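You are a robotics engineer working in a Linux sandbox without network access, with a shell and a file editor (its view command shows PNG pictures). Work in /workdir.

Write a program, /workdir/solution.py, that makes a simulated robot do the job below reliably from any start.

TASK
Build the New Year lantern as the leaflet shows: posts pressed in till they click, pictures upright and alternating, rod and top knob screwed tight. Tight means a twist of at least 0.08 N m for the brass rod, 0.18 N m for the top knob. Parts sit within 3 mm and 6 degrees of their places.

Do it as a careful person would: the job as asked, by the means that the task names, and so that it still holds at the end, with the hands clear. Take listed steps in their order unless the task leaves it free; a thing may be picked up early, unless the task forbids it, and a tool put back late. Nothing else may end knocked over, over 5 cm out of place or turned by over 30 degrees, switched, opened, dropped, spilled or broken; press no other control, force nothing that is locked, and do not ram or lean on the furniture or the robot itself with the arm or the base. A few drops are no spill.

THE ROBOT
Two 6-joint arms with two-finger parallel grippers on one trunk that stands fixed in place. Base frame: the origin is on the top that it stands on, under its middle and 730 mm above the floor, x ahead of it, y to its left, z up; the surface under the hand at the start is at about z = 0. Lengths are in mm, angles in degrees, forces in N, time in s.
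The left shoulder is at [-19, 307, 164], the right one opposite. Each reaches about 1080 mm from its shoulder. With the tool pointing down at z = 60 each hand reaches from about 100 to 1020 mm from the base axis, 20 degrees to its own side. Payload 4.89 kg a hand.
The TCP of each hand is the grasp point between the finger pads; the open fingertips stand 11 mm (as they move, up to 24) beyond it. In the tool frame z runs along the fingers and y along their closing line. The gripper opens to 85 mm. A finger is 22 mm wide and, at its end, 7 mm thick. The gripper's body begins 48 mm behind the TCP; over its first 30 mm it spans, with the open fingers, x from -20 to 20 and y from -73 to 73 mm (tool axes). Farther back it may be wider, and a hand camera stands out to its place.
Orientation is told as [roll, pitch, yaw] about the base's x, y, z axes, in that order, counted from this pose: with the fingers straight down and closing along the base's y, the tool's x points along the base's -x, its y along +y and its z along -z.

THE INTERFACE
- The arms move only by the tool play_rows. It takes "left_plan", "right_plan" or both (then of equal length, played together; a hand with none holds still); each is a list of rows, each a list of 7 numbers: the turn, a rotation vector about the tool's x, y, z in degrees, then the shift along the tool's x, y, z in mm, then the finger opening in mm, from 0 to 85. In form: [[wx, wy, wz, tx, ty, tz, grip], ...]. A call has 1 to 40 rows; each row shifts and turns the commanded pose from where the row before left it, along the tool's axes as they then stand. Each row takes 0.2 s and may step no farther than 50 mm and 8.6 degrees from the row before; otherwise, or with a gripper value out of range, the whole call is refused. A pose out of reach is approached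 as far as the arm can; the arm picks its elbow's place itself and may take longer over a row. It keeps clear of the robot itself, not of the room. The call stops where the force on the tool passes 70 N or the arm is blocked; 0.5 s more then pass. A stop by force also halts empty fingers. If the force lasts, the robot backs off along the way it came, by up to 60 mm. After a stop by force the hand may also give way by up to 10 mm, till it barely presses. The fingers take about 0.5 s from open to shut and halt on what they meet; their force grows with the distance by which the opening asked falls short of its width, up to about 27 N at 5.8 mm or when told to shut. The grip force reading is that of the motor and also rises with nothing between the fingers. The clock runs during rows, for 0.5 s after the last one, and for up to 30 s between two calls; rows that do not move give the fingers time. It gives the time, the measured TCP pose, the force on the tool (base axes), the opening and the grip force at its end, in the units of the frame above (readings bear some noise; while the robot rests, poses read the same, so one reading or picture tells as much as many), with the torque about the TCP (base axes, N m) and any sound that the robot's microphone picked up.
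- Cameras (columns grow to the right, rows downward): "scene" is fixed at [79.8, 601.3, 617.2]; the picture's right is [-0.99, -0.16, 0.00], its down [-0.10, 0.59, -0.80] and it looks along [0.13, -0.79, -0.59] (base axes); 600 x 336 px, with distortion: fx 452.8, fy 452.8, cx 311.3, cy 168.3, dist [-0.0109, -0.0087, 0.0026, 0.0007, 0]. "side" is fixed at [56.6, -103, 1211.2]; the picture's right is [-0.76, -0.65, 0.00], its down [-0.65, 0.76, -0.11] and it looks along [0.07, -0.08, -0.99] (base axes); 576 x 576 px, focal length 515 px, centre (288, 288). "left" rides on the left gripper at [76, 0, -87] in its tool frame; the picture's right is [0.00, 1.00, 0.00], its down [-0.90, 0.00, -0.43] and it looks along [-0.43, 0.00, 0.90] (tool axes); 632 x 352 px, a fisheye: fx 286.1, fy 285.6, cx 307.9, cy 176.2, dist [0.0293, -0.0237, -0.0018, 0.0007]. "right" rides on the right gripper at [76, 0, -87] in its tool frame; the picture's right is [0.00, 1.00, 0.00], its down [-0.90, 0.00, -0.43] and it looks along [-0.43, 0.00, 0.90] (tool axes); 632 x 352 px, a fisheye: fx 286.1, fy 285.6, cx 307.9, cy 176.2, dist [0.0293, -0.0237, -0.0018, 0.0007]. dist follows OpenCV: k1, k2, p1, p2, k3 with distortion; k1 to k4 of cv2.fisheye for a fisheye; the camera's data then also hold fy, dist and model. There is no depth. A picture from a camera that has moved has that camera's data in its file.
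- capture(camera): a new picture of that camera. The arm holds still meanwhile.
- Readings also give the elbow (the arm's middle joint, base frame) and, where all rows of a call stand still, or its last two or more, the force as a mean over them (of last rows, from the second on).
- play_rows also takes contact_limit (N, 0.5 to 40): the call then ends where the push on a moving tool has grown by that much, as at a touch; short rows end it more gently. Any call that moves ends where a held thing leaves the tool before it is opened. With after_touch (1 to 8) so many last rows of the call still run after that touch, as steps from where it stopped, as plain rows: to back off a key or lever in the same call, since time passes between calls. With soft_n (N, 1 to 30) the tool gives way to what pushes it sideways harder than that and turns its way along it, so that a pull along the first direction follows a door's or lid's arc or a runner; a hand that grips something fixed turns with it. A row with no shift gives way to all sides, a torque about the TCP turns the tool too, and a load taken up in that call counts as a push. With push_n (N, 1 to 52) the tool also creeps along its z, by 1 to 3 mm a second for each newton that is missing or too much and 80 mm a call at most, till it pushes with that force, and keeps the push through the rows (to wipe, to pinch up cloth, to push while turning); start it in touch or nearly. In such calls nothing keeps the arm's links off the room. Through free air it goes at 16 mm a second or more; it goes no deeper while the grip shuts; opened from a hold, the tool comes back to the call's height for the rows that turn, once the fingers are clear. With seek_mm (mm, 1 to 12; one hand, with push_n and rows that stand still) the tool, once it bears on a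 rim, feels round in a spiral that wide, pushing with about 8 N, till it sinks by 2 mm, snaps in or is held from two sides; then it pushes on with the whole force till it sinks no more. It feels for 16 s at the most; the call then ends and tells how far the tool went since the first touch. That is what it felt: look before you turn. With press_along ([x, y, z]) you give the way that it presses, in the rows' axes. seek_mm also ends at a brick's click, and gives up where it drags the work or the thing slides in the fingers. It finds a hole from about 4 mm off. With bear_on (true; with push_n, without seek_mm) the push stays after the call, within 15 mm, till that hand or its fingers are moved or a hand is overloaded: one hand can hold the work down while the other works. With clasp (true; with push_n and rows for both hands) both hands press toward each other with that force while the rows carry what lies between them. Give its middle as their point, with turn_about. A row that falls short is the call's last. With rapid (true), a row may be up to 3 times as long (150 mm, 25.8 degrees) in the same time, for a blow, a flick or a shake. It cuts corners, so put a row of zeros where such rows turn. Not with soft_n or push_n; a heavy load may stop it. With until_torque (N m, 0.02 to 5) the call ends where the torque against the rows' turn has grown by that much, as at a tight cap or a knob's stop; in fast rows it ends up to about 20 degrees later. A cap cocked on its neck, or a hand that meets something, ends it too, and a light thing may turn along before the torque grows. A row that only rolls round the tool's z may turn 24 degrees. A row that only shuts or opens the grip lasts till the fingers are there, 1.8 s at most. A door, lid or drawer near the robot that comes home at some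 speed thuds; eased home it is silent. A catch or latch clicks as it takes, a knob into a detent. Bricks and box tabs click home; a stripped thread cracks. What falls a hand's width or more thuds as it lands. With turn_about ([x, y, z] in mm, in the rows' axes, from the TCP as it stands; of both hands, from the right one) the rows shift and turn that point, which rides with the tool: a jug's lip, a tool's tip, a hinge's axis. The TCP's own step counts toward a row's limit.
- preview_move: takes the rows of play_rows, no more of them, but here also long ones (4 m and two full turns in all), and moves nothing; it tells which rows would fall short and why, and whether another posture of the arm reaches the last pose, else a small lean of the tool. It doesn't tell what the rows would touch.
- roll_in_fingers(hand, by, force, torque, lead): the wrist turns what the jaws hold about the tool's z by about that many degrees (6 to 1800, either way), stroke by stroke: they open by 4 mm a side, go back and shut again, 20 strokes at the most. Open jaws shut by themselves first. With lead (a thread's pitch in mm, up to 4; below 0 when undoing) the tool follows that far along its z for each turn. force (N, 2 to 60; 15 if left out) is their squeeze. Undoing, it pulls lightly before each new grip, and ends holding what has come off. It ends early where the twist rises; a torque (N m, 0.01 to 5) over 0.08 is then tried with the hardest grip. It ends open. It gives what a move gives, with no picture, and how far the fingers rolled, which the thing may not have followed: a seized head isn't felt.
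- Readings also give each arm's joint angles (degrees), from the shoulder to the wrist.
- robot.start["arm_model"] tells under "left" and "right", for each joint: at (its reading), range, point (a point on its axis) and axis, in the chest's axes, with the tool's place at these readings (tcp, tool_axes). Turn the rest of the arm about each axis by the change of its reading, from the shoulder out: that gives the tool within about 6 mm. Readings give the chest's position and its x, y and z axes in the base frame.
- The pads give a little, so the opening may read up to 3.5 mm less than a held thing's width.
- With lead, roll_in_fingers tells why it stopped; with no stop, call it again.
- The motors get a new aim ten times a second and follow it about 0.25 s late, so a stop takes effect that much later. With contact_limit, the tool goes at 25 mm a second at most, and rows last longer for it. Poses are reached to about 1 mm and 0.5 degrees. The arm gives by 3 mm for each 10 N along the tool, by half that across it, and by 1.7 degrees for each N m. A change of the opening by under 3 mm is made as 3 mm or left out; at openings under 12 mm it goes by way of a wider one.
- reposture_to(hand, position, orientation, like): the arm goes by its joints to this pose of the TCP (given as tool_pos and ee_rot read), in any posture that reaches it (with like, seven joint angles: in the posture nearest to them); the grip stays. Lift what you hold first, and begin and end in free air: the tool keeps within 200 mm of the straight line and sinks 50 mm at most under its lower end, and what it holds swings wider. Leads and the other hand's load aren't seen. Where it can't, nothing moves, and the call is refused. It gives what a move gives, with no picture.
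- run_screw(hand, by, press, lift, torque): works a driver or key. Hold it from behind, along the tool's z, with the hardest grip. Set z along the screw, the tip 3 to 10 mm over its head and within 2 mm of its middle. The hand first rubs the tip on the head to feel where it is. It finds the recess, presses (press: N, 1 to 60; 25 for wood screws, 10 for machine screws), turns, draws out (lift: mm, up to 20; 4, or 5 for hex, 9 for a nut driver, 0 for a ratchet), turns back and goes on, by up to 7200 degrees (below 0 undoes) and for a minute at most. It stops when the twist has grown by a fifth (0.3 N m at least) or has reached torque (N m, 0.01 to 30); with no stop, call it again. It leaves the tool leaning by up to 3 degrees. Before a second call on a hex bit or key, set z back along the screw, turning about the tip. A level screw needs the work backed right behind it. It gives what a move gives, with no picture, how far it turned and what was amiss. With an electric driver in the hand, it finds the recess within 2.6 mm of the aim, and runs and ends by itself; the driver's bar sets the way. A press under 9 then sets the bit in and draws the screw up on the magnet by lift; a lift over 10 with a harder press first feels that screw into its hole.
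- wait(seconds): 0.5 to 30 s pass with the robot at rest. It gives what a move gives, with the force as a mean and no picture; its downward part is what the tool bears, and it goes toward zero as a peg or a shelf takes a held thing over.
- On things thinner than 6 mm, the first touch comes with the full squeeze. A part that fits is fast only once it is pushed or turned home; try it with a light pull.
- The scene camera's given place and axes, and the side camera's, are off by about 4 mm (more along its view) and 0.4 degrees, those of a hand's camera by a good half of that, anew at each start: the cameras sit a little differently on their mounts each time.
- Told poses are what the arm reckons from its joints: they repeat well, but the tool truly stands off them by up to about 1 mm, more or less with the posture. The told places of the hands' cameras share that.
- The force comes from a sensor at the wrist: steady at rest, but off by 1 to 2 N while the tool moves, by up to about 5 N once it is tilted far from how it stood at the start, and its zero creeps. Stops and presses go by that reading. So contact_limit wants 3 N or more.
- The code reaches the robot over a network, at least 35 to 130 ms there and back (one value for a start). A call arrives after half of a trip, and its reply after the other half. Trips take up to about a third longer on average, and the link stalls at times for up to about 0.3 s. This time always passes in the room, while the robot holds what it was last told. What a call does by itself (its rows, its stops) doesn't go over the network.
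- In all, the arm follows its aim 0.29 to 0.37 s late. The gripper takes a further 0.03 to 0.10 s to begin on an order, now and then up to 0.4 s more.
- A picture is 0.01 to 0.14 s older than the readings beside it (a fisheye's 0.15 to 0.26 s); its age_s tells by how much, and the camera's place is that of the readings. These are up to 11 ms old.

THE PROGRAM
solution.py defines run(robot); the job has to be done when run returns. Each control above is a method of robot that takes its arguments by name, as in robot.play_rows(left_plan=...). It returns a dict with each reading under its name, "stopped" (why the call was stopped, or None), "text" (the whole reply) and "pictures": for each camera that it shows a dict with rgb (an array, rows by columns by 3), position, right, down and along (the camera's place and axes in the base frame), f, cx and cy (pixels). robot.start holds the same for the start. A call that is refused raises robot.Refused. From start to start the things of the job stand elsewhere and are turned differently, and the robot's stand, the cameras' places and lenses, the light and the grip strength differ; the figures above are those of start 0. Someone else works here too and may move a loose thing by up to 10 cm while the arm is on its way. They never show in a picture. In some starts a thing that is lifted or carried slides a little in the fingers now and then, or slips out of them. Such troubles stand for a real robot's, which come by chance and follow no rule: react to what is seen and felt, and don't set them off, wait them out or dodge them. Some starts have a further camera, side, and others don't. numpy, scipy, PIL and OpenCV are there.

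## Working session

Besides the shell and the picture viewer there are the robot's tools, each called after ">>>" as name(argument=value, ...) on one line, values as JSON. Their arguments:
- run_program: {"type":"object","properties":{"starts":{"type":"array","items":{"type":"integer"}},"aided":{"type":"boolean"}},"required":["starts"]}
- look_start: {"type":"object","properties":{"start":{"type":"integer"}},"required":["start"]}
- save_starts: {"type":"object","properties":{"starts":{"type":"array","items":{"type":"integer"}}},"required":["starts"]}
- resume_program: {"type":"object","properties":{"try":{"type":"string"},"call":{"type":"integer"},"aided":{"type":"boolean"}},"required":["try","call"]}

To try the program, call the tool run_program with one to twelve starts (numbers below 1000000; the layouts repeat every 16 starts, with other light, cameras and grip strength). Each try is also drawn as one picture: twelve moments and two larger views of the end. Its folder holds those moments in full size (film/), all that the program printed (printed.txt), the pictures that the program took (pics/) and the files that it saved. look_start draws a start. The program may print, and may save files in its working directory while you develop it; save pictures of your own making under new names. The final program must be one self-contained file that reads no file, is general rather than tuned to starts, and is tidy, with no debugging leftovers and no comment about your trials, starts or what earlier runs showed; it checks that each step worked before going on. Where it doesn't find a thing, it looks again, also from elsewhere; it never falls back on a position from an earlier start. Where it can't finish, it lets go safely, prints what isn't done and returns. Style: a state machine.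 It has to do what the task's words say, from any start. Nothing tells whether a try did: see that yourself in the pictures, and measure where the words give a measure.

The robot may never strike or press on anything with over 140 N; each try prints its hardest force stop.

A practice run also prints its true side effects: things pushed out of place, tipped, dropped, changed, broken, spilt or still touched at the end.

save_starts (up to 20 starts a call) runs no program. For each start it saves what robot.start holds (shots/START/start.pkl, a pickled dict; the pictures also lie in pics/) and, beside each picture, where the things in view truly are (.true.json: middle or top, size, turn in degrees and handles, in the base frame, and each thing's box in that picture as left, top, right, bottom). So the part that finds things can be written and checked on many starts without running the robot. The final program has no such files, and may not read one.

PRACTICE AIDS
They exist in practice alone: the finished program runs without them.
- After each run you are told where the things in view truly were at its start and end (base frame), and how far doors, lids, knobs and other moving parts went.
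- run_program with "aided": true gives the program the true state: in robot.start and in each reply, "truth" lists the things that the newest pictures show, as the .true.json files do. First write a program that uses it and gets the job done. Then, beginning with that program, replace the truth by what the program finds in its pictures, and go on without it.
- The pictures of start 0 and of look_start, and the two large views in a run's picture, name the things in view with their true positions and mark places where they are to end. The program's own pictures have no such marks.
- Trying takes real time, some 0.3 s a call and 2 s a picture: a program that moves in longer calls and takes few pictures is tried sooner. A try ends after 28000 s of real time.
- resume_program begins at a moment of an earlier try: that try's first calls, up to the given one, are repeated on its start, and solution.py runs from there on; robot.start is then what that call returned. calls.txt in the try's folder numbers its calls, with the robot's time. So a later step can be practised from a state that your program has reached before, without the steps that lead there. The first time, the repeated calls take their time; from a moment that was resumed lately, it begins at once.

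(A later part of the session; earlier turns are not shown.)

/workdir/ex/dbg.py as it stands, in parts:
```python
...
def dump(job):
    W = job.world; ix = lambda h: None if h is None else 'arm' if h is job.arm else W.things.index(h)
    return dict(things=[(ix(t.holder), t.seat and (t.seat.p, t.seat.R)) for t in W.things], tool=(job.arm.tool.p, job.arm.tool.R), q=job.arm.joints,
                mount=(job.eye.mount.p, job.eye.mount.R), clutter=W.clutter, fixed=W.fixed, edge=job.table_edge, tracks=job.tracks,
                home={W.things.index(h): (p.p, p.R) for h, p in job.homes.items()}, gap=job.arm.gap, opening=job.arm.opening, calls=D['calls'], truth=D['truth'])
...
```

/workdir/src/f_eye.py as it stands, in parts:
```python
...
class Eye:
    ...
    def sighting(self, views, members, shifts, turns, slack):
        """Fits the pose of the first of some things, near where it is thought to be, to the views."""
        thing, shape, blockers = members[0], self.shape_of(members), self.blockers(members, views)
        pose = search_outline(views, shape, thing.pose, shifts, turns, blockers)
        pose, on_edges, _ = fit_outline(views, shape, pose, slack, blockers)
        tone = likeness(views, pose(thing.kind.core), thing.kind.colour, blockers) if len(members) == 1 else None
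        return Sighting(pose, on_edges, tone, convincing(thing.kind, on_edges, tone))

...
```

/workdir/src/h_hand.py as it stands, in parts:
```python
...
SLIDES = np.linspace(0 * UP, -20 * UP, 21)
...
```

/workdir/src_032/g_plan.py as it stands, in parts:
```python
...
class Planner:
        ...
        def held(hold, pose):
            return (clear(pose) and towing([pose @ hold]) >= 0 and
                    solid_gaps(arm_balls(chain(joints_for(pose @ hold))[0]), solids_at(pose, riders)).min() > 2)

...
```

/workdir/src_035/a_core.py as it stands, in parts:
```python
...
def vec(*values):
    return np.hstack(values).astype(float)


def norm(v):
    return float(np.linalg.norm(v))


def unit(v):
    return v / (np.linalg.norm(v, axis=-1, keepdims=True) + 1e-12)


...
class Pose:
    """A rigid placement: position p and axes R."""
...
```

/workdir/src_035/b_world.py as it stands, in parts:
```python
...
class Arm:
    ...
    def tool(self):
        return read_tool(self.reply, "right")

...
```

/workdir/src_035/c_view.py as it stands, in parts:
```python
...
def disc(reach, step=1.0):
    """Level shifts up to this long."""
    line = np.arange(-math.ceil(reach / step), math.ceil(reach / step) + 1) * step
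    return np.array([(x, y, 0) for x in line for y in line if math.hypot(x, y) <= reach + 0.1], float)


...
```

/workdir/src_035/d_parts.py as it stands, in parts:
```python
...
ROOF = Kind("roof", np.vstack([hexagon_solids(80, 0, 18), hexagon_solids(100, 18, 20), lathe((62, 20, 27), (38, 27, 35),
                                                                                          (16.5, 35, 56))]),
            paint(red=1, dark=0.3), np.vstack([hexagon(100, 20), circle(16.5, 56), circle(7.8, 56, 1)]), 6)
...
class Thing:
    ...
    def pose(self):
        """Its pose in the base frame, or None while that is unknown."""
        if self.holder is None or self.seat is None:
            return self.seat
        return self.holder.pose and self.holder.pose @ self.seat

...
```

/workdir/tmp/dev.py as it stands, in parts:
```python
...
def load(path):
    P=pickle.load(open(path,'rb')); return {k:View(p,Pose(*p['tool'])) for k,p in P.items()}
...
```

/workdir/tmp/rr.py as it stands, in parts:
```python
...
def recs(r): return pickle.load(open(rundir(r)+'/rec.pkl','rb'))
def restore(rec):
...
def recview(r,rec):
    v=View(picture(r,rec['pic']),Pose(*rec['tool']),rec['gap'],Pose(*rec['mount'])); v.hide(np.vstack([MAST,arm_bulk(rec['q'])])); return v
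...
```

View /workdir/tmp/a.png

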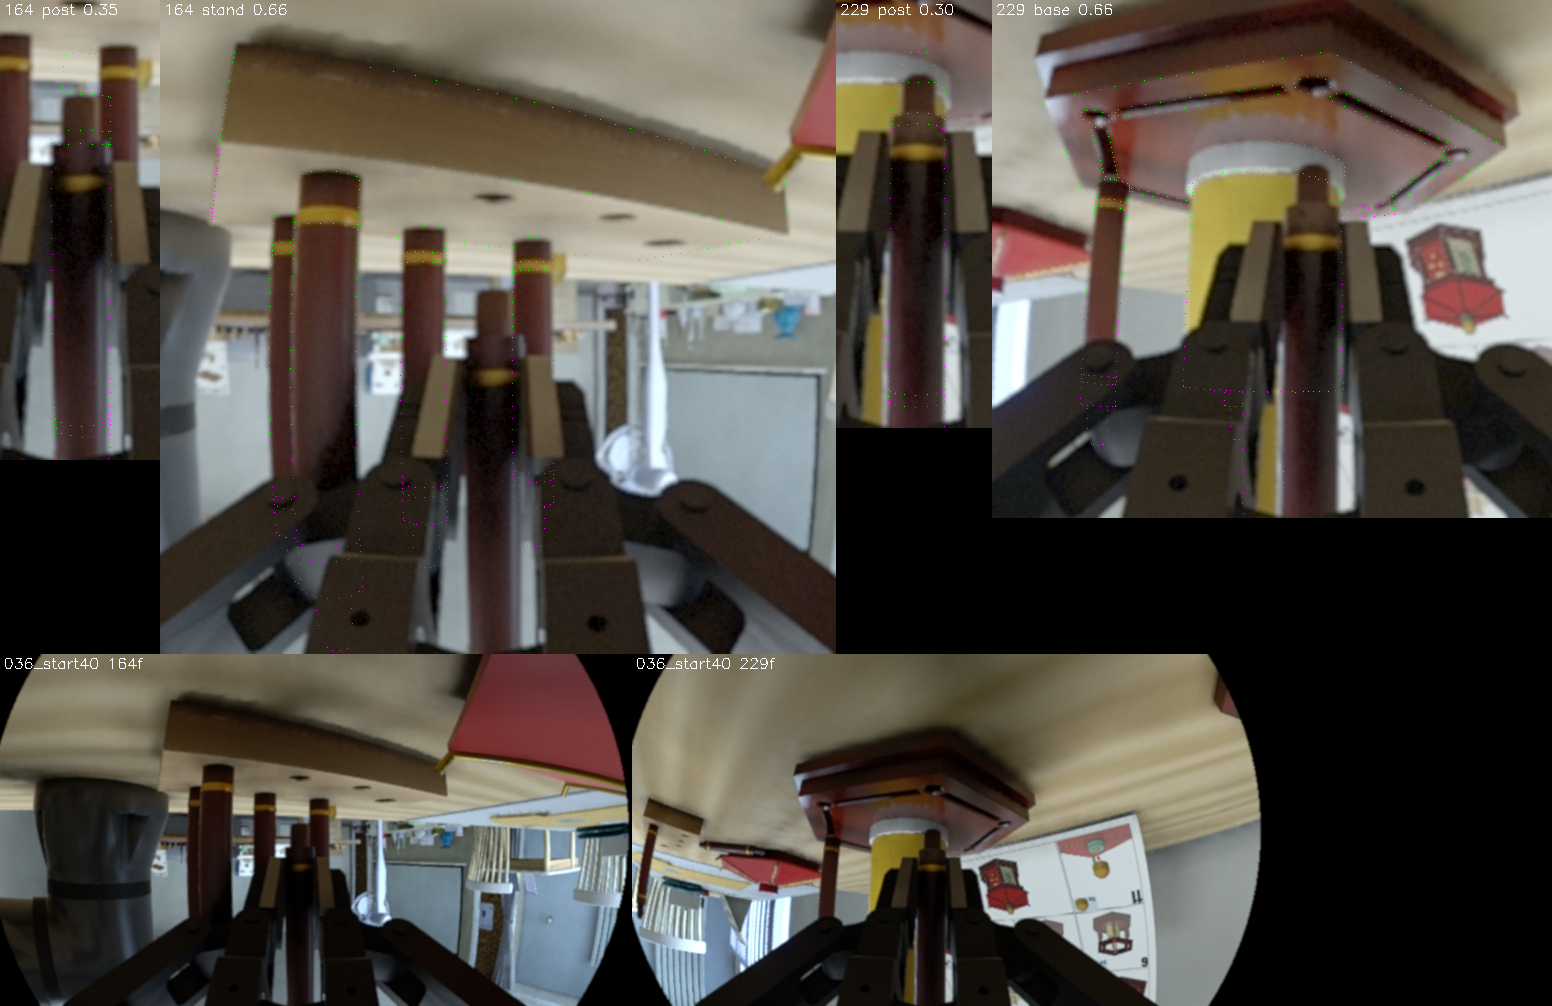

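```bash
cd /workdir && sed -n 95,273p src/c_view.py; sed -n 1,194p src/d_parts.py
```

```text
    values = cv2.remap(image, padded, None, method).reshape(-1, *image.shape[2:])
    return values[:len(spots)].reshape(*np.shape(pixels)[:-1], *image.shape[2:])


# An outline has a row for each sample of an edge: its point, its tangent, the direction across it, and
# 1 where the picture gets lighter in that direction, -1 where darker, 0 where it may do either.

def segment(a, b, across, lighter=0, spacing=3.0):
    a, b = vec(a), vec(b)
    count = max(2, round(norm(b - a) / spacing))
    points = a + (b - a) * (np.arange(count)[:, None] + 0.5) / count
    return np.c_[points, np.tile(vec(unit(b - a), across, lighter), (count, 1))]


def circle(radius, z, lighter=0, centre=(0, 0), count=24):
    out = np.array([heading(360 * k / count) for k in range(count)])
    return np.c_[vec(centre[:2], z) + radius * out, np.cross(UP, out), out, np.full(count, lighter)]


def rectangle(half_x, half_y, z, lighter=0, spacing=3.0):
    return np.vstack([segment((-half_x, s * half_y, z), (half_x, s * half_y, z), (0, s, 0), lighter, spacing)
                      for s in (-1, 1)] +
                     [segment((s * half_x, -half_y * 0.7, z), (s * half_x, half_y * 0.7, z), (s, 0, 0), lighter, spacing)
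                      for s in (-1, 1)])


def moved(pose, outline):
    return np.c_[pose(outline[:, :3]), outline[:, 3:6] @ pose.R.T, outline[:, 6:9] @ pose.R.T, outline[:, 9]]


def sixfold(outline):
    return np.vstack([moved(flat((0, 0), 60 * k), outline) for k in range(6)])


def hexagon(radius, z, lighter=0, spacing=5.0):
    return sixfold(segment(radius * heading(0) + z * UP, radius * heading(60) + z * UP, heading(30), lighter, spacing))


def flanks(eye, radius, low, high, centre=(0, 0), lighter=0, spacing=4.0):
    """The two lines along which an upright cylinder's side turns away from the eye."""
    towards = vec(eye[:2], 0) - vec(centre[:2], 0)
    spread = math.degrees(math.acos(min(1.0, radius / (norm(towards) + 1e-9))))
    outs = [heading(bearing(towards) + s * spread) for s in (-1, 1)]
    return np.vstack([segment(vec(centre[:2], low) + radius * out, vec(centre[:2], high) + radius * out, out,
                              lighter, spacing) for out in outs])


def facing(outline, eye, sign=1):
    """The samples whose outward direction points to the eye's side, or with sign -1 away from it."""
    return outline[sign * np.sum((eye - outline[:, :3]) * outline[:, 6:9], 1) > 0]


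def in_picture(view, outline):
    """Pixels and unit normals of an outline that is given in the base frame."""
    pixels = view.pixels(outline[:, :3])
    along = unit(view.pixels(outline[:, :3] + 0.2 * outline[:, 3:6]) - pixels)
    normals = np.c_[-along[:, 1], along[:, 0]]
    outward = np.sum(normals * (view.pixels(outline[:, :3] + 0.2 * outline[:, 6:9]) - pixels), 1)
    return pixels, normals * np.where(outward < 0, -1, 1)[:, None]


EDGE_FLOOR, EDGE_FULL = 0.02, 0.09
EDGE_ERROR, INDEPENDENT_EDGES = 0.35, 16


def edge_profiles(view, outline, reach):
    """For each sample, how strong an edge lies at each half pixel along its normal."""
    pixels, normals = in_picture(view, outline)
    offsets = np.arange(-2 * reach - 2, 2 * reach + 3) / 2
    spots = pixels[:, None] + offsets[:, None] * normals[:, None]
    sideways = np.c_[normals[:, 1], -normals[:, 0]][:, None]
    tones = sum(sample(view.tones, spots + s * sideways) for s in (-1.2, 0, 1.2)) / 3
    change = tones[:, 4:] - tones[:, :-4]
    strength = np.linalg.norm(change, axis=2)
    strength[(change @ vec(0.5, 0.3, 0.2)) * outline[:, 9:] < 0] = 0
    seen = view.shows(spots)
    strength[~(seen[:, 4:] & seen[:, :-4])] = 0
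    return pixels, normals, offsets[2:-2], strength


def find_edges(view, outline, reach):
    """The nearest clear edge to each sample: its pixel, the normal there, a weight and the offset."""
    pixels, normals, offsets, strength = edge_profiles(view, outline, reach)
    before, middle, after = strength[:, :-2], strength[:, 1:-1], strength[:, 2:]
    peaks = (middle >= before) & (middle > after) & (middle > EDGE_FLOOR) & (before > 0) & (after > 0)
    merit = peaks * np.sqrt(middle) * np.exp(-0.7 * (offsets[1:-1] / reach) ** 2)
    rows, best = np.arange(len(pixels)), merit.argmax(1)
    a, b, c = before[rows, best], middle[rows, best], after[rows, best]
    offset = offsets[1:-1][best] + 0.25 * (a - c) / np.minimum(a - 2 * b + c, -1e-6)
    weight = (merit[rows, best] > 0) * np.minimum(1, b / EDGE_FULL)
    offset = np.where(weight > 0, offset, 0)
    return pixels + offset[:, None] * normals, normals, weight, offset


def nudged(pose, change):
    """The pose shifted and turned along its own axes."""
    return pose @ Pose(change[:3], turn(change[3:]))


def in_sight(view, points, blockers):
    return view.shows(view.pixels(points)) & ~hidden(points, view.camera.p, blockers, 1.0)


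def fit_outline(views, shape, pose, slack, blockers=NO_SOLIDS, reaches=(4, 3, 2, 2), mount_slack=None):
    """Fits a shape's pose to the edges in the views.

    shape(eye) gives the outline seen from eye, in the thing's own frame; slack says how far each of the pose's
    six values may stray. With mount_slack the camera's mount is fitted too. Gives the pose, the share of
    the visible outline that lies on edges, and the mount.
    """
    mount = views[0].tool.inverse() @ views[0].camera
    scale = vec(slack, np.zeros(6) if mount_slack is None else mount_slack)
    free = np.flatnonzero(scale)

    def unpack(values):
        change = np.zeros(12)
        change[free] = values * scale[free]
        return nudged(pose, change[:6]), nudged(mount, change[6:])

    def match(values, reach):
        thing, camera = unpack(values)
        found = []
        for view in views:
            view.camera = view.camera if mount_slack is None else view.tool @ camera
            outline = shape(thing.inverse()(view.camera.p))
            outline = outline[in_sight(view, thing(outline[:, :3]), blockers)]
            if len(outline):
                found.append((view, outline[:, :3], *find_edges(view, moved(thing, outline), reach)))
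        return found

    def errors(values, found):
        thing, camera = unpack(values)
        return vec(*[np.sum(normals * (view.pixels(thing(points), None if mount_slack is None else view.tool @ camera)
                                       - pixels), 1) for view, points, pixels, normals, *_ in found])

    values, unity = np.zeros(len(free)), np.eye(len(free))
    for reach in reaches if len(free) else ():
        found = match(values, reach)
        if not found:
            return pose, 0.0, mount
        trust = vec(*[weight ** 2 * min(1, INDEPENDENT_EDGES / len(weight)) for *_, weight, _ in found])
        error = errors(values, found)
        slopes = np.stack([(errors(values + 0.01 * step, found) - error) / 0.01 for step in unity], 1)
        step = np.zeros(len(free))
        for spread in reach * vec(1, 0.6, 0.4, 0.3, 0.25, 0.25):
            weighted = slopes.T * trust / (1 + ((error + slopes @ step) / spread) ** 2) / EDGE_ERROR ** 2
            step = -np.linalg.solve(weighted @ slopes + unity, weighted @ error + values)
        values = values + step
    hits = [(weight > 0.3) & (np.abs(offset) < 1.0) for *_, weight, offset in match(values, 2)]
    thing, camera = unpack(values)
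    return thing, float(vec(*hits).mean()) if sum(map(len, hits)) > 8 else 0.0, camera


def disc(reach, step=1.0):
    """Level shifts up to this long."""
    line = np.arange(-math.ceil(reach / step), math.ceil(reach / step) + 1) * step
    return np.array([(x, y, 0) for x in line for y in line if math.hypot(x, y) <= reach + 0.1], float)


def search_outline(views, shape, pose, shifts, turns=(0,), blockers=NO_SOLIDS):
    """The pose, shifted and turned about the upright by those of the given amounts that lay most of it on edges."""
    best, lengths = (-1.0, pose), np.linalg.norm(shifts, axis=1)
    for angle in turns:
        thing, score = Pose(pose.p, yawed(angle) @ pose.R), -0.06 * lengths / (lengths.max() + 5)
        for view in views:
            outline = moved(thing, shape(thing.inverse()(view.camera.p)))
            outline = outline[~hidden(outline[:, :3], view.camera.p, blockers)]
            outline = outline[::max(1, len(outline) // 200)]
            if len(outline):
                _, normals = in_picture(view, outline)
                spots = view.pixels(outline[None, :, :3] + shifts[:, None])
                change = sample(view.tones, spots + 1.5 * normals) - sample(view.tones, spots - 1.5 * normals)
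                strength = np.minimum(np.linalg.norm(change, axis=2) / (1.5 * EDGE_FULL), 1)
                strength[(change @ vec(0.5, 0.3, 0.2)) * outline[:, 9] < 0] = 0
                seen = view.shows(spots)
                score = score + (strength * seen).sum(1) / np.maximum(seen.sum(1), 0.6 * len(outline))
        if score.max() > best[0]:
            best = (float(score.max()), thing + shifts[score.argmax()])
    return best[1]


# ---------------------------------------------------------------- the parts

def lathe(*steps):
    """Solids for stacked cylinders, each given as radius, bottom and top."""
    return np.vstack([solid((0, 0), top, radius, bottom=bottom) for radius, bottom, top in steps])


def solids_at(pose, solids):
    """Solids of an upright thing, in the frame that its pose is given in."""
    out = solids.copy()
    out[:, :2] = solids[:, :2] @ pose.R[:2, :2].T + pose.p[:2]
    out[:, 2:4] = solids[:, 2:4] @ pose.R[:2, :2].T
    out[:, 7:] += pose.p[2]
    return out


def point_gaps(points, solids):
    points = np.reshape(points, (-1, 3))
    return solid_gaps(np.c_[points, np.zeros(len(points))], solids).min(1)


def footprint_gaps(points, solids, nearest=True):
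    """Level distances from the points to the solids, or to the nearest of them."""
    gaps = solid_gaps(np.c_[points[:, :2], np.zeros((len(points), 2))],
                      np.c_[solids[:, :7], np.tile((-1e3, 1e3), (len(solids), 1))])
    return gaps.min(1, initial=1e3) if nearest else gaps


def skin_of(block):
    """Points all over a solid's side."""
    x, y, cos, sin, half_x, half_y, radius, bottom, top = block
    if radius > max(half_x, half_y):
        count = max(6, round(radius / 4))
        rim = radius * np.array([heading(360 * k / count)[:2] for k in range(count)])
    else:
        corners = np.array([(-1, -1), (1, -1), (1, 1), (-1, 1)]) * (half_x + radius, half_y + radius)
        rim = np.vstack([np.linspace(a, b, math.ceil(norm(b - a) / 27), endpoint=False)
                         for a, b in zip(corners, np.roll(corners, -1, 0))])
    rim = rim @ np.array([[cos, sin], [-sin, cos]]) + (x, y)
    levels = np.linspace(bottom, top, math.ceil((top - bottom) / 30) + 1)
    return np.vstack([np.c_[rim, np.full(len(rim), z)] for z in levels])


def box_edges(half_x, half_y, bottom, top, spacing=4.0):
    uprights = [segment((sx * half_x, sy * half_y, bottom), (sx * half_x, sy * half_y, top), (sx, sy, 0), 0, spacing)
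                for sx in (-1, 1) for sy in (-1, 1)]
    return np.vstack([rectangle(half_x, half_y, z, 0, spacing) for z in (bottom, top)] + uprights)


def paint(**shares):
    return np.array([shares.get(colour, 0.0) for colour in COLOURS], np.float32)


ON_SIDE = np.array([[0.0, 0.0, -1.0], [0.0, 1.0, 0.0], [1.0, 0.0, 0.0]])
ON_FACE = ON_SIDE @ yawed(-90)


class Kind:
    """A part's shape and look. Its own frame stands upright under its middle."""

    def __init__(self, name, blocks, colour, edges, fold=0, turned=()):
        self.name, self.blocks, self.colour, self.edges = name, blocks, colour, edges
        self.fold, self.turned = fold, turned
        self.skins = [skin_of(block) for block in blocks]
        self.skin = np.vstack(self.skins)
        self.core = np.vstack([0.85 * skin + 0.15 * skin.mean(0) for skin in self.skins])
        self.height = blocks[:, 8].max()
        self.middle = self.height / 2 * UP
        self.radius = np.linalg.norm(self.skin[:, :2], axis=1).max()
        self.lying = None
        if self.height > 2 * self.radius:
            self.lying = Pose((self.height / 2, 0, blocks[0, 5] if fold else self.radius), ON_FACE if fold else ON_SIDE)

    def resting(self, pose, within=3.0):
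        """The exact pose of standing or lying on the table that this pose comes within so many mm and degrees of."""
        middle, slopes = pose(self.middle), np.degrees(np.arccos(np.clip(np.abs(pose.R[2]), 0, 1)))
        if pose.tilt < within:
            rest = flat(middle, pose.yaw)
        elif self.lying and (slopes[1] if self.fold else 90 - slopes[2]) < within:
            rest = flat(middle, bearing(-pose.R[:, 2])) @ self.lying
        else:
            return None
        return rest if abs(rest(self.middle)[2] - middle[2]) < within else None

    def flipped(self, pose):
        return pose @ Pose(2 * self.middle, turn((180, 0, 0)))

    def outline(self, eye):
        """The edges that an eye at this place in the part's frame can see."""
        outline = np.vstack([self.edges] + [flanks(eye, *step) for step in self.turned])
        return outline[~hidden(outline[:, :3], eye, self.blocks)]


def turned_kind(name, colour, steps, *edges):
    return Kind(name, lathe(*steps), colour, np.vstack(edges), turned=[s for s in steps if s[2] - s[1] > 7])


def hexagon_solids(radius, bottom, top, inner=0.0):
    """Three boxes that fill a hexagon, or six that make a hexagonal frame."""
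    apothem, within = radius * 0.866, inner * 0.866
    if not inner:
        return np.vstack([solid((0, 0), top, 0, (radius / 2, apothem), 60 * k, bottom) for k in range(3)])
    return np.vstack([solid((apothem + within) / 2 * heading(30 + 60 * k), top, 0,
                            (radius / 2, (apothem - within) / 2), 120 + 60 * k, bottom) for k in range(6)])


def side_place(k, z=0.0):
    return flat(PANE_APOTHEM * heading(30 + 60 * k), 120 + 60 * k, z)


POST_CIRCLE, PANE_APOTHEM = 70.0, 60.6
BASE_TOP, CROWN_SEAT = 25.7, 116.0
MAHOGANY, BRASS = paint(dark=1, red=0.6, white=0.4), paint(gold=1)

BASE = Kind("base", np.vstack([hexagon_solids(94, 0, 8), hexagon_solids(88, 8, BASE_TOP), lathe((4, BASE_TOP, 37))]),
            MAHOGANY, np.vstack([sixfold(circle(4.9, BASE_TOP, 1, (POST_CIRCLE, 0), 12)), hexagon(88, BASE_TOP),
                                 sixfold(moved(side_place(0), rectangle(27, 2.8, BASE_TOP, 1, 5)))]), 6)
CROWN = Kind("crown", hexagon_solids(90, 0, 10, 50), MAHOGANY,
             np.vstack([sixfold(circle(5.7, 10, 0, (POST_CIRCLE, 0), 12)), hexagon(90, 10), hexagon(50, 10),
                        sixfold(moved(side_place(0), rectangle(27.5, 3.25, 10, 0, 5)))]), 6)
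ROOF = Kind("roof", np.vstack([hexagon_solids(80, 0, 18), hexagon_solids(100, 18, 20), lathe((62, 20, 27), (38, 27, 35),
                                                                                          (16.5, 35, 56))]),
            paint(red=1, dark=0.3), np.vstack([hexagon(100, 20), circle(16.5, 56), circle(7.8, 56, 1)]), 6)
ROD = turned_kind("rod", BRASS, [(7, 0, 155), (4, 155, 175)], circle(7, 0), circle(7, 155), circle(3.3, 175, count=12))
RING = turned_kind("light ring", paint(white=1, gold=0.6), [(29, 0, 10), (24, 10, 20)], circle(29, 0, count=40),
                   circle(29, 10, count=40), circle(23.8, 20, count=32), circle(7.8, 20, 1))
TUBE = turned_kind("shade tube", paint(gold=1, dark=0.3), [(27.5, 0, 70)], circle(27.5, 0, count=40),
                   circle(27.5, 70, count=40), circle(25, 70, count=40))
POST = turned_kind("post", paint(dark=1, red=0.6, gold=0.3), [(4.4, 0, 10), (7, 10, 101), (4, 101, 113), (2.6, 113, 117)],
                   circle(4, 0, count=12), circle(7, 10, count=16), circle(7, 101, count=16), circle(2.5, 117, count=8),
                   *[circle(7, z, count=16) for z in (18.3, 21.3, 89.3, 92.3)])
JADE = turned_kind("jade ring", paint(green=1), [(15, 0, 10)], circle(15, 0, count=32), circle(15, 10, count=32),
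                   circle(4.9, 10, count=16))
KNOB = turned_kind("top knob", BRASS, [(13.7, 0, 16), (8.5, 16, 22), (4, 22, 28)], circle(13.7, 0, count=32),
                   circle(13.7, 16, count=32), circle(4, 28, count=16), circle(4.6, 0, 1, count=16))
PANE_EDGES = np.vstack([box_edges(26, 2, 0, 126, 6)] + [segment((x, -1, z), (x, 1, z), (x / 26, 0, 0), spacing=0.17)
                                                        for x in (-26, 26) for z in (0, 126)])
BLOSSOM = Kind("blossom pane", solid((0, 0), 126, 0, (26, 2), bottom=0), paint(red=1, dark=0.7), PANE_EDGES, 2)
BAMBOO = Kind("bamboo pane", BLOSSOM.blocks, paint(cream=1, white=0.7, green=1), PANE_EDGES, 2)
PANES = (BLOSSOM, BAMBOO)
ON_EDGE = Pose((63, 0, 26), ON_SIDE)
# A pane's picture lies nearer to its top than to its bottom: it fills the last rows of these points, not the first.
PANE_FACE = np.array([(x, 0, z) for z in range(23, 104) for x in range(-19, 20, 2)], float)
# A post's top pin is longer than its foot, so the first points lie within it and the second ones beyond it.
PIN_TIP, PAST_FOOT = np.outer(np.arange(112.5, 116), UP), np.outer(np.arange(-5.0, -1.5), UP)
RACK_SLOTS = [flat((0, y), 0, 6) for y in (90, 54, 18, -18, -54, -90)]
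RACK = Kind("rack", solid((0, 0), 30, 0, (31, 105), bottom=0), paint(wood=1),
            np.vstack([box_edges(31, 105, 0, 30, 5)] +
                      [segment((x, slot.p[1] + s * 2.5, 8), (x, slot.p[1] + s * 2.5, 30), (0, s, 0), 1)
                       for slot in RACK_SLOTS for s in (-1, 1) for x in (-31, 31)]), 2)
POST_HOLES = [flat((x, y), 0, 10) for y in (60, 20, -20) for x in (-21, 21)]
ROD_HOLE = flat((0, -62), 0, 5)
STAND = Kind("stand", solid((0, 0), 20, 0, (39, 85), bottom=0), paint(wood=1), box_edges(39, 85, 0, 20, 5), 1)


class Thing:
    """A part, or a holder of parts, and where it is thought to be."""

    def __init__(self, kind, holder=None, seat=None):
        self.kind, self.holder, self.seat = kind, holder, seat
        self.just_found = False

    @property
    def pose(self):
        """Its pose in the base frame, or None while that is unknown."""
        if self.holder is None or self.seat is None:
            return self.seat
        return self.holder.pose and self.holder.pose @ self.seat

    @property
    def points(self):
        return self.pose(self.kind.skin)

    @property
    def slack(self):
        """How far each of its pose's six values may stray: along the table if it is level, else only a little."""
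        plumb = np.abs(self.pose.R[2]) > 0.99999
        slack = vec(20 * ~plumb, 15 * plumb) if plumb.any() else np.full(6, 0.7)
        return slack * vec(np.ones(5), bool(self.kind.fold))

    def put(self, pose, holder=None):
        self.holder, self.seat = holder, holder.pose.inverse() @ pose if holder else pose

    def solids(self, pose=None):
        pose = pose or self.pose
        if pose.tilt < 3:
            return solids_at(pose, self.kind.blocks)
        boxes = []
        for points in map(pose, self.kind.skins):
            centre, size, yaw = cv2.minAreaRect(points[:, :2].astype(np.float32))
            boxes.append(solid(centre, points[:, 2].max(), 0, vec(size) / 2, yaw, points[:, 2].min()))
        return np.vstack(boxes)
```

```bash
cd /workdir && cat > tmp/heldstat.py <<'E'
import sys; args=sys.argv[1:]; sys.argv=['x']
exec(open('/workdir/tmp/rr.py').read())
NAMES = {'base': 'lantern base', 'crown': 'lantern crown', 'roof': 'lantern roof', 'rod': 'brass rod', 'post': 'lantern post'}
rows=[]
for d in sorted(sum([glob.glob(f'/workdir/runs/{a}_*') for a in args],[])):
    r=d.split('/')[-1]
    try: R=recs(r)
    except Exception: continue
    last=None; lying=False; prev=None
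    for i,x in enumerate(R):
        if x['thing'] is None: continue
        h=x['things'][x['thing']][0]
        if h!='arm':
            if x['state']=='fetch': lying=Pose(*x['pose']).tilt>4; 
            last=None if x['state']=='fetch' else last
            continue
        if last==x['thing']: continue
        last=x['thing']
        job=restore(x); th=job.arm.held; pose=th.pose; c=pose(th.kind.middle)
        T=[t for t in x['truth'] if t['name']==NAMES.get(th.kind.name,th.kind.name) and norm(vec(t['centre'])-c)<30]
        true=vec(min(T,key=lambda t:norm(vec(t['centre'])-c))['centre'])-c if T else None
        rows.append(dict(r=r,i=i,pic=x['pic'],name=th.kind.name,lying=lying,true=true,est=Pose(*x['pose'])(th.kind.middle)-c,q=x['q_edges'],rec=x))
pickle.dump(rows,open('/workdir/tmp/held.pkl','wb'))
print(len(rows),sum(w['true'] is not None for w in rows))
for w in rows:
    if (w['true'] is not None and norm(w['true'])>3) or norm(w['est'])>3 or w['lying']:
        print(w['r'],w['pic'],w['name'][:7],'LY' if w['lying'] else '  ','true',None if w['true'] is None else np.round(w['true'],1),'est',np.round(w['est'],1),round(w['q'],2))
E
python tmp/heldstat.py 033 034 035 036
```

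```text
688 526
033_start2 179 post    true None est [-0.1 -0.2 -5.6] 0.67
033_start2 262 blossom    true [-1.  -0.3 -4.9] est [ 0.1 -0.2 -0.3] 1.0
033_start2 336 bamboo     true [-0.2 -0.7 -4.7] est [-0.1 -0.3 -0.8] 0.81
033_start3 267 blossom    true [-0.6  0.  -3.4] est [ -0.3   0.2 -11.9] 0.99
033_start3 297 blossom    true [-0.1  0.9 -0.2] est [-0.  -0.1 -8.2] 1.0
033_start3 358 roof    true [-0.3  0.  -6.3] est [-0.4  0.2 -5.8] 0.91
033_start4 140 post    true None est [-0.1 -0.1 -6. ] 0.69
033_start4 261 blossom    true [ 0.7 -0.6 -4.1] est [ 0.1 -0.2 -1. ] 1.0
033_start4 275 blossom    true [0.8 1.1 0.5] est [ 0.2  0.8 -4.4] 0.92
033_start4 290 bamboo     true [-0.1  0.5  0.1] est [-0.5 -0.2 -4.5] 0.8
033_start4 372 top kno    true None est [-0. -0. -4.] 0.66
033_start9 164 shade t LY true [ 0.5  0.2 -0.6] est [ 0.5 -0.3 -2.8] 0.89
033_start9 177 shade t LY true [-0.4 -0.6  1.2] est [ 0.4 -0.5  0.4] 0.79
033_start9 194 post    true None est [ 0.1  0.  -4.3] 0.58
033_start9 251 post    true None est [ 0.2 -0.5 -4. ] 0.48
034_start0 65 rod    true [  0.6  -0.6 -28.3] est [ 0.2 -0.3 -6.2] 0.76
034_start0 252 crown    true [-2.7  2.8 -6.7] est [-0.  -0.1 -9.5] 0.35
034_start0 359 bamboo     true [-0.4  0.6 -4.5] est [ 0.   0.6 -7.9] 0.81
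034_start0 435 top kno LY true None est [-0.2  5.1  2.2] 0.89
034_start0 450 top kno LY true None est [-0.2  7.   1.4] 0.61
034_start0 463 top kno LY true None est [-0.2  6.9  1.5] 0.58
034_start0 476 top kno LY true None est [-0.2  7.2  1.3] 0.59
034_start0 489 top kno LY true None est [-0.1  7.6  1.6] 0.6
034_start1 183 post    true None est [ 0.   0.2 -5.4] 0.64
034_start1 266 blossom    true [-0.8  0.7 -0.3] est [-0.2 -0.  -3.4] 1.0
034_start1 346 bamboo     true [ 4.6 -2.4  0.6] est [ -0.8   0.2 -23.9] 0.92
034_start11 92 rod LY true [-4.1 -5.8  3.2] est [-0.   0.1 -2.7] 0.77
034_start11 105 rod LY true [-1.8 -3.1 -0.8] est [ 0.9  1.8 -3.8] 0.81
034_start11 119 rod LY true [ -0.5  -0.4 -21.5] est [-0.3  0.  -2.8] 0.75
034_start12 246 post    true [-3.1 -0.9  0.7] est [-0.1 -0.5 -2.6] 0.73
034_start12 353 bamboo     true [ 0.6 -0.1 -0.4] est [-0.2 -0.1 -3.6] 1.0
034_start13 173 shade t LY true [ 0.4 -0.3  0. ] est [0.8 0.5 0.1] 0.98
034_start13 211 post    true None est [-0.2  0.1  3.9] 0.54
034_start15 233 post    true [-0.7  1.2 -0.4] est [-0.1  0.2 -9.7] 0.74
034_start5 221 post LY true [ -6.4 -11.2  -0.9] est [ -0.6   0.3 -19. ] 0.55
034_start5 235 post LY true [-0.4 -0.4 -5.5] est [-1.4  0.5 -6.4] 0.69
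034_start5 275 post    true [-2.8  3.3 -5.3] est [-0.2 -0.1 -9.2] 0.75
034_start6 202 post    true None est [-0.2 -0.2 -6. ] 0.65
034_start6 321 blossom    true [ 0.9 -0.3 -0.4] est [-0. -0. -4.] 0.82
034_start6 389 bamboo     true [ 1.  -0.7  6.2] est [-0.  -0.2  0.4] 0.8
034_start7 157 shade t LY true [15.7 -8.7  0.5] est [-0.2  0.1 -3.3] 0.22
034_start8 320 blossom    true [2.3 5.7 0.9] est [ -0.3  -0.2 -23.6] 0.82
034_start8 450 bamboo     true [ 2.  -3.7  0.9] est [-0.4  0.3  0.2] 0.68
035_start17 250 post    true None est [-0.1  0.4 -6.9] 0.54
035_start17 271 post    true None est [ 0.5  0.3 -5.1] 0.48
035_start17 408 bamboo  LY true [-0.7 -0.6  0.6] est [-1.6 -3.  -4.8] 0.98
035_start17 444 bamboo     true [ -0.9   1.  -17.2] est [ -0.4   0.4 -14.8] 0.99
035_start17 459 bamboo     true [ 0.2 -1.  -0.4] est [-0.  -0.9  4.2] 1.0
035_start21 164 post    true None est [-0.1 -0.  -6. ] 0.59
035_start21 209 post    true None est [ 0.2 -0.1 -4.9] 0.46
035_start22 108 shade t    true [ 0.4 -1.4  0.1] est [ 0.2  1.1 -6.2] 0.59
035_start22 161 post    true None est [ 0.1 -0.2 -6.8] 0.55
035_start22 287 blossom    true [ 2.9 -3.   0.3] est [-0.  -0.2  2.4] 0.88
035_start23 189 post    true [-0.8  0.6  0. ] est [-0.2  0.1 -6.3] 0.6
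035_start23 286 crown    true [-1.6  0.3 -5.7] est [-0.5  0.1 -8.6] 0.56
035_start23 303 blossom    true [-1.5  0.3 -5.7] est [-0.2  0.3 -0.6] 0.81
035_start23 387 bamboo     true [-0.5 -1.  -0.6] est [-0.1 -0.4  4.1] 1.0
035_start23 402 roof    true [-1.  -0.7 -3.9] est [ 0.2  0.  -4.1] 0.92
035_start23 433 jade ri    true [ 2.4  2.6 -0.3] est [-0.1  0.1 -0.6] 0.27
035_start24 109 post    true None est [ 0.1 -0.3 -6.4] 0.6
035_start24 280 blossom    true [-0.3 -0.3  0.2] est [-0.  -0.  -3.3] 0.96
035_start24 296 bamboo     true [-4.8  0.   0.3] est [-0.1  0.3 -1.9] 0.41
035_start24 310 bamboo     true [ 1.8 -5.  -0.1] est [ -0.3   0.8 -21. ] 0.78
035_start26 259 blossom    true [-0.5  0.3  0.6] est [-0.1  0.  -4.2] 1.0
035_start26 305 bamboo     true [0.5 0.2 0.2] est [ 0.1 -0.4  4.5] 0.96
035_start27 166 post    true None est [ 0.2  0.2 -6.3] 0.67
035_start27 283 blossom    true [0.1 0.1 0.3] est [-0.1  0.1 -6.7] 1.0
035_start28 286 blossom    true [-0.3 -2.4  0. ] est [-0.3 -0.4 -8.7] 1.0
035_start29 178 post    true None est [-0.2 -0.1 -6.4] 0.68
035_start29 302 blossom    true [0.  0.4 0.1] est [-0.2  0.  -3. ] 0.97
035_start29 333 bamboo     true [ 0.1  0.4 -5.4] est [-0.6  0.2 -2.2] 0.84
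035_start30 291 blossom    true [-1.1 -0.6 -5.4] est [ 0.4  0.1 -1.3] 0.78
035_start31 298 bamboo     true [0.1 0.9 0.7] est [-0.2  0.2 -3.8] 1.0
036_start19 85 rod LY true [-0.4  0.   1.4] est [ 0.6  0.2 -5.4] 0.86
036_start19 200 post    true None est [ 0.2 -0.2 -4.2] 0.68
036_start20 233 post    true None est [-0.1 -0.  -6.1] 0.59
036_start20 342 blossom    true [-0.4  0.3  0.5] est [-0.1 -0.2 -3.4] 1.0
036_start25 178 post    true None est [ 0.3 -0.2 -5.5] 0.48
036_start25 269 blossom    true [-0.6 -0.1 -0.2] est [-0.1 -0.3 -3.6] 0.96
036_start25 298 bamboo     true [0.1 0.  0.2] est [-0.2 -0.2 -8.5] 0.96
036_start25 314 bamboo     true [-0.2  0.3 -0.5] est [-0.3 -0.  -4.9] 1.0
036_start32 361 bamboo     true [-0.3  0.2  0.3] est [ 0.  -0.1  3. ] 1.0
036_start33 231 post    true None est [-0.   0.1 -5.3] 0.58
036_start33 333 blossom    true [ 0.1  0.1 -5.6] est [ 0.4 -0.2 -3.7] 0.8
036_start33 393 bamboo  LY true [ 0.   0.2 -0.1] est [-0.5 -2.4 -4.3] 0.97
036_start33 423 bamboo     true [-0.3  0.6 -5. ] est [-0.1 -0.1  3.4] 0.79
036_start33 437 bamboo     true [0.4 0.3 0.1] est [ 0.2 -0.   3.1] 1.0
036_start35 241 crown    true [-0.7 -0.1 -6.5] est [-0.3  0.3 -9.3] 0.56
036_start35 287 blossom    true [ 0.1  1.1 -0.7] est [0.  0.6 3.2] 0.92
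036_start35 330 bamboo     true [-0.1  0.7 -0.3] est [0.  0.5 3.1] 0.97
036_start36 171 post    true None est [ 0.3 -0.5 -5.8] 0.54
036_start36 292 bamboo     true [-0.9  0.4  0.5] est [-0.6 -0.4 -6.9] 0.81
036_start37 211 post    true [-0.  -0.2  0.2] est [-0.3 -0.1 -9.9] 0.44
036_start37 309 blossom    true [-0.3  0.1 -7.5] est [ -0.5  -0.1 -20.9] 0.74
036_start37 363 bamboo     true [ 0.1 -0.6 -3.7] est [-0.3 -0.2 -1.1] 1.0
036_start38 70 rod    true [-0.4  0.2 -0.6] est [ 0.3 -0.2 -7.2] 0.47
036_start38 142 shade t LY true [0.1 0.4 0.2] est [0.6 0.5 0.1] 0.94
036_start38 158 shade t LY true [-0.4 -0.5 -1. ] est [-0.1 -1.4 -0.8] 0.89
036_start38 281 post    true [-0.5  0.8  0.4] est [  0.2   0.  -14.2] 0.66
036_start38 324 crown LY true [0.2 0.1 1.9] est [0.2 0.  0.8] 0.8
036_start38 341 blossom    true [-0.6  0.9  0.6] est [-0.1 -0.1 -6.3] 1.0
036_start38 356 blossom    true [-0.5 -0.1  0.2] est [ 0.1 -0.  -5.1] 1.0
036_start38 371 blossom    true [-0.8 -1.9  0.3] est [  0.   -0.5 -20.8] 0.82
036_start38 385 bamboo     true [-1.4 -0.6 -0.1] est [-0.4  0.  -7. ] 0.97
036_start38 413 bamboo     true [ 0.1  0.9 -5.3] est [ 0.1  0.2 -3.8] 0.93
036_start39 135 light r    true [-2.   3.9 -0.6] est [ 0.1  0.6 -2.9] 0.17
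036_start39 354 blossom    true [-0.3  0.6 -3.4] est [-0.2 -0.  -0.5] 0.84
036_start39 387 bamboo     true [-2.  -0.7 -6.6] est [-0.1 -0.1 -6.4] 0.81
036_start40 164 post LY true None est [  0.2  -0.4 -10.3] 0.35
036_start40 229 post LY true None est [  8.9  -9.1 -12.2] 0.3
036_start40 263 post LY true None est [ 0.6 -0.9 -0.9] 0.62
036_start40 277 post LY true None est [17.4 -0.5 -3.8] 0.41
036_start40 290 post LY true None est [18.2 -0.3 -3.9] 0.44
036_start40 303 post LY true None est [14.1 -0.6 -1.2] 0.44
036_start40 316 post LY true None est [ 1.6 -0.2 -0.7] 0.62
036_start40 329 post LY true None est [ 1.4 -0.3 -0.3] 0.52
036_start40 342 post LY true None est [ 1.8 -0.5 -1.1] 0.64
036_start40 355 post LY true None est [16.9 -0.6 -3.4] 0.47
036_start40 368 post LY true None est [ 1.  -0.1 -1.3] 0.57
036_start40 381 post LY true None est [21.1 -0.1 -5.7] 0.38
036_start41 168 post    true None est [ 0.   0.1 -8.2] 0.79
036_start41 240 blossom    true [ 0.   0.  -0.1] est [-0.   0.2 -3.1] 1.0
036_start41 271 blossom    true [ 0.9 -0.   0.3] est [-0.1  0.2 -4. ] 0.93
036_start41 299 bamboo     true [-0.6  0.6 -0.1] est [-0.2  0.3 -3.9] 1.0
```

```bash
cd /workdir && cat > tmp/heldq.py <<'E'
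import sys; args=sys.argv[1:]; sys.argv=['x']
exec(open('/workdir/tmp/rr.py').read())
rows=pickle.load(open('/workdir/tmp/held.pkl','rb'))
for w in rows:
    big=(w['true'] is not None and norm(w['true'])>3) or w['est'][2]<-2.5
    if not (w['lying'] or big and 'pane' not in w['name']): continue
    job=restore(w['rec']); th=job.arm.held; v=recview(w['r'],w['rec']); c=th.pose(th.kind.middle); doubt=2.5 if w['lying'] else 1
    turns, twist = (np.arange(-15, 16, 1.5), 2) if th.kind is ROOF else ((0,), 0.5 * bool(th.kind.fold))
    a=job.eye.sighting([v],[th],disc(0),turns,doubt*vec(0.8,0.8,0.2,0.3,0.3,twist))
    b=job.eye.sighting([v],[th],SLIDES,turns,doubt*vec(0.3,0.3,3,0.2,0.2,twist))
    out=f"{w['r'][1:]} {w['pic']} {w['name'][:6]} {'LY' if w['lying'] else '  '} true {None if w['true'] is None else np.round(w['true'])} | taken {a.on_edges:.2f} {np.round(a.pose(th.kind.middle)-c)} | slid {b.on_edges:.2f} {np.round(b.pose(th.kind.middle)-c)}"
    if w['lying']:
        d=job.eye.sighting([v],[th],disc(20, 1.5)[:, :2] @ job.arm.tool.R[:, ::2].T,turns,doubt*vec(0.3,0.3,3,0.2,0.2,twist))
        ray=unit(c-v.camera.p)
        out+=f" | disc {d.on_edges:.2f} {np.round(d.pose(th.kind.middle)-c)} ang {np.degrees(np.arccos(abs(unit(job.arm.tool.p-v.camera.p)@th.pose.R[:,2]))):.0f}"
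    print(out.replace('. ',' ').replace('.]',']'))
E
python tmp/heldq.py
```

```text
33_start2 179 post    true None | taken 0.52 [ 0 -0 -0] | slid 0.67 [-0 -0 -6]
33_start3 358 roof    true [-0  0 -6] | taken 0.39 [1 2 0] | slid 0.91 [-0  0 -6]
33_start4 140 post    true None | taken 0.70 [1 0 0] | slid 0.69 [-0 -0 -6]
33_start4 372 top kn    true None | taken 0.44 [-1  0 -0] | slid 0.65 [ 0  0 -4]
33_start9 164 shade  LY true [ 1  0 -1] | taken 0.96 [ 1 -0 -2] | slid 0.89 [ 1 -0 -3] | disc 0.88 [ 1 -1 -4] ang 85
33_start9 177 shade  LY true [-0 -1  1] | taken 0.79 [ 0 -0  0] | slid 0.79 [ 0 -1  0] | disc 0.82 [ 0 -1  1] ang 20
33_start9 194 post    true None | taken 0.52 [ 0 -0  0] | slid 0.58 [ 0  0 -4]
33_start9 251 post    true None | taken 0.54 [ 0 -1  0] | slid 0.48 [ 0 -0 -4]
34_start0 65 rod    true [  1  -1 -28] | taken 0.76 [ 0 -2  0] | slid 0.76 [ 0 -0 -6]
34_start0 252 crown    true [-3  3 -7] | taken 0.39 [-1  0 -0] | slid 0.35 [ -0  -0 -10]
34_start0 435 top kn LY true None | taken 0.80 [-0 -0  1] | slid 0.80 [-0 -0  1] | disc 0.78 [-0 -0  1] ang 5
34_start0 450 top kn LY true None | taken 0.50 [-0  0  1] | slid 0.56 [-0  5  2] | disc 0.51 [-0  6  2] ang 4
34_start0 463 top kn LY true None | taken 0.60 [-0  0  0] | slid 0.63 [-0  1  0] | disc 0.52 [-0  6  2] ang 5
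34_start0 476 top kn LY true None | taken 0.60 [-0  0  1] | slid 0.54 [-0  5  2] | disc 0.56 [-0  6  2] ang 5
34_start0 489 top kn LY true None | taken 0.63 [-0  0  1] | slid 0.49 [-0  5  2] | disc 0.54 [-0  6  2] ang 4
34_start1 183 post    true None | taken 0.63 [ 0  0 -0] | slid 0.64 [ 0  0 -5]
34_start11 92 rod LY true [-4 -6  3] | taken 0.81 [ 0  0 -0] | slid 0.77 [-0  0 -3] | disc 0.86 [ 9 16 -4] ang 87
34_start11 105 rod LY true [-2 -3 -1] | taken 0.77 [ 0  0 -2] | slid 0.81 [ 1  2 -4] | disc 0.88 [ 9 15 -3] ang 87
34_start11 119 rod LY true [ -0  -0 -22] | taken 0.62 [-0 -0  0] | slid 0.75 [-0  0 -3] | disc 0.72 [-0  0 -3] ang 18
34_start12 246 post    true [-3 -1  1] | taken 0.59 [-0 -1  0] | slid 0.73 [-0 -1 -3]
34_start13 173 shade  LY true [ 0 -0  0] | taken 0.98 [1 1 0] | slid 0.98 [1 1 0] | disc 0.98 [1 1 0] ang 78
34_start15 233 post    true [-1  1 -0] | taken 0.81 [-1  1  0] | slid 0.74 [ -0   0 -10]
34_start5 221 post LY true [ -6 -11  -1] | taken 0.58 [ 0  0 -1] | slid 0.55 [ -1   0 -19] | disc 0.73 [-3 -5 -7] ang 87
34_start5 235 post LY true [-0 -0 -6] | taken 0.72 [-1 -1  0] | slid 0.69 [-1  0 -6] | disc 0.64 [-1  3 -8] ang 18
34_start5 275 post    true [-3  3 -5] | taken 0.73 [-1  0  0] | slid 0.75 [-0 -0 -9]
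34_start6 159 post    true None | taken 0.64 [-0  0 -0] | slid 0.65 [-0  0 -3]
34_start6 202 post    true None | taken 0.70 [ 1 -1  0] | slid 0.65 [-0 -0 -6]
34_start7 157 shade  LY true [16 -9  0] | taken 0.00 [0 0 0] | slid 0.22 [-0  0 -3] | disc 0.74 [ 18 -10  -1] ang 87
35_start17 109 shade     true [ 0 -1 -0] | taken 0.36 [ 1 -0 -0] | slid 0.68 [ 0 -1 -3]
35_start17 250 post    true None | taken 0.73 [0 0 0] | slid 0.54 [-0  0 -7]
35_start17 271 post    true None | taken 0.56 [ 1 -2  0] | slid 0.48 [ 0  0 -5]
35_start17 408 bamboo LY true [-1 -1  1] | taken 1.00 [-0  0 -0] | slid 1.00 [-1 -0 -1] | disc 0.98 [-2 -3 -5] ang 5
35_start21 164 post    true None | taken 0.55 [-0  0 -0] | slid 0.59 [-0 -0 -6]
35_start21 209 post    true None | taken 0.48 [ 1 -0  0] | slid 0.46 [ 0 -0 -5]
35_start22 108 shade     true [ 0 -1  0] | taken 0.51 [ 0  1 -0] | slid 0.59 [ 0  1 -6]
35_start22 161 post    true None | taken 0.57 [ 1 -0 -0] | slid 0.55 [ 0 -0 -7]
35_start23 189 post    true [-1  1  0] | taken 0.61 [ 1 -1  0] | slid 0.60 [-0  0 -6]
35_start23 286 crown    true [-2  0 -6] | taken 0.33 [ 1 -1 -0] | slid 0.56 [-1  0 -9]
35_start23 402 roof    true [-1 -1 -4] | taken 0.39 [ 1 -1  0] | slid 0.92 [ 0  0 -4]
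35_start23 433 jade r    true [ 2  3 -0] | taken 0.31 [ 0 -1 -0] | slid 0.27 [-0  0 -1]
35_start24 109 post    true None | taken 0.68 [ 2 -0  0] | slid 0.60 [ 0 -0 -6]
35_start27 166 post    true None | taken 0.74 [ 2 -0  0] | slid 0.67 [ 0  0 -6]
35_start29 178 post    true None | taken 0.81 [ 0 -1  0] | slid 0.68 [-0 -0 -6]
35_start31 212 post    true [-1  3  1] | taken 0.76 [ 1 -0 -0] | slid 0.78 [ 0  0 -3]
36_start19 85 rod LY true [-0  0  1] | taken 0.85 [ 0 -0 -0] | slid 0.85 [-0  0 -4] | disc 0.86 [ 1  0 -5] ang 40
36_start19 200 post    true None | taken 0.65 [ 0 -0 -0] | slid 0.68 [ 0 -0 -4]
36_start20 233 post    true None | taken 0.57 [ 0 -0  0] | slid 0.59 [-0 -0 -6]
36_start25 178 post    true None | taken 0.51 [ 1 -0  0] | slid 0.48 [ 0 -0 -5]
36_start33 231 post    true None | taken 0.67 [ 1  0 -0] | slid 0.58 [-0  0 -5]
36_start33 393 bamboo LY true [ 0  0 -0] | taken 1.00 [ 0  0 -0] | slid 1.00 [-0 -1 -2] | disc 0.97 [-1 -2 -4] ang 4
36_start35 241 crown    true [-1 -0 -6] | taken 0.34 [ 1 -0 -0] | slid 0.56 [-0  0 -9]
36_start36 171 post    true None | taken 0.67 [ 2 -0  0] | slid 0.54 [ 0 -1 -6]
36_start37 211 post    true [-0 -0  0] | taken 0.67 [-0 -1 -0] | slid 0.44 [ -0  -0 -10]
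36_start38 70 rod    true [-0  0 -1] | taken 0.81 [ 0 -0 -0] | slid 0.47 [ 0 -0 -7]
36_start38 142 shade  LY true [0 0 0] | taken 0.94 [1 0 0] | slid 0.94 [1 0 0] | disc 0.94 [1 0 0] ang 20
36_start38 158 shade  LY true [-0 -0 -1] | taken 0.89 [-0 -1 -1] | slid 0.87 [-0 -1 -1] | disc 0.89 [-0 -1 -1] ang 86
36_start38 281 post    true [-0  1  0] | taken 0.59 [-0  0  0] | slid 0.66 [  0   0 -14]
36_start38 324 crown LY true [0 0 2] | taken 0.78 [0 0 0] | slid 0.80 [0 0 1] | disc 0.80 [0 0 1] ang 2
36_start39 135 light     true [-2  4 -1] | taken 0.79 [-2  2  0] | slid 0.17 [ 0  1 -3]
36_start40 164 post LY true None | taken 0.73 [ 2 -0  0] | slid 0.35 [  1  -0 -10] | disc 0.35 [  0  -0 -10] ang 79
36_start40 229 post LY true None | taken 0.76 [ 1  0 -0] | slid 0.67 [ 1  0 -1] | disc 0.30 [  9  -9 -12] ang 85
36_start40 263 post LY true None | taken 0.62 [ 1 -1 -1] | slid 0.62 [ 1 -1 -1] | disc 0.62 [ 1 -1 -1] ang 20
36_start40 277 post LY true None | taken 0.59 [ 1 -1 -1] | slid 0.62 [ 1 -1 -1] | disc 0.41 [17 -1 -4] ang 5
36_start40 290 post LY true None | taken 0.57 [ 1 -1 -1] | slid 0.58 [ 1 -1 -1] | disc 0.44 [18 -0 -4] ang 5
36_start40 303 post LY true None | taken 0.45 [ 1 -1  0] | slid 0.55 [ 2 -1 -0] | disc 0.44 [14 -1 -1] ang 5
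36_start40 316 post LY true None | taken 0.53 [ 1 -0 -0] | slid 0.62 [ 2 -0 -1] | disc 0.62 [ 2 -0 -1] ang 5
36_start40 329 post LY true None | taken 0.50 [ 1 -0 -0] | slid 0.52 [ 1 -0 -0] | disc 0.52 [ 1 -0 -0] ang 5
36_start40 342 post LY true None | taken 0.53 [ 1 -1 -1] | slid 0.64 [ 2 -0 -1] | disc 0.64 [ 2 -0 -1] ang 5
36_start40 355 post LY true None | taken 0.65 [ 1 -1 -1] | slid 0.65 [ 1 -1 -1] | disc 0.47 [17 -1 -3] ang 5
36_start40 368 post LY true None | taken 0.57 [ 1 -0 -1] | slid 0.57 [ 1 -0 -1] | disc 0.57 [ 1 -0 -1] ang 5
36_start40 381 post LY true None | taken 0.55 [ 1 -1 -1] | slid 0.62 [ 2 -1 -1] | disc 0.38 [21 -0 -6] ang 5
36_start41 168 post    true None | taken 0.68 [ 0 -0 -0] | slid 0.79 [ 0  0 -8]
```

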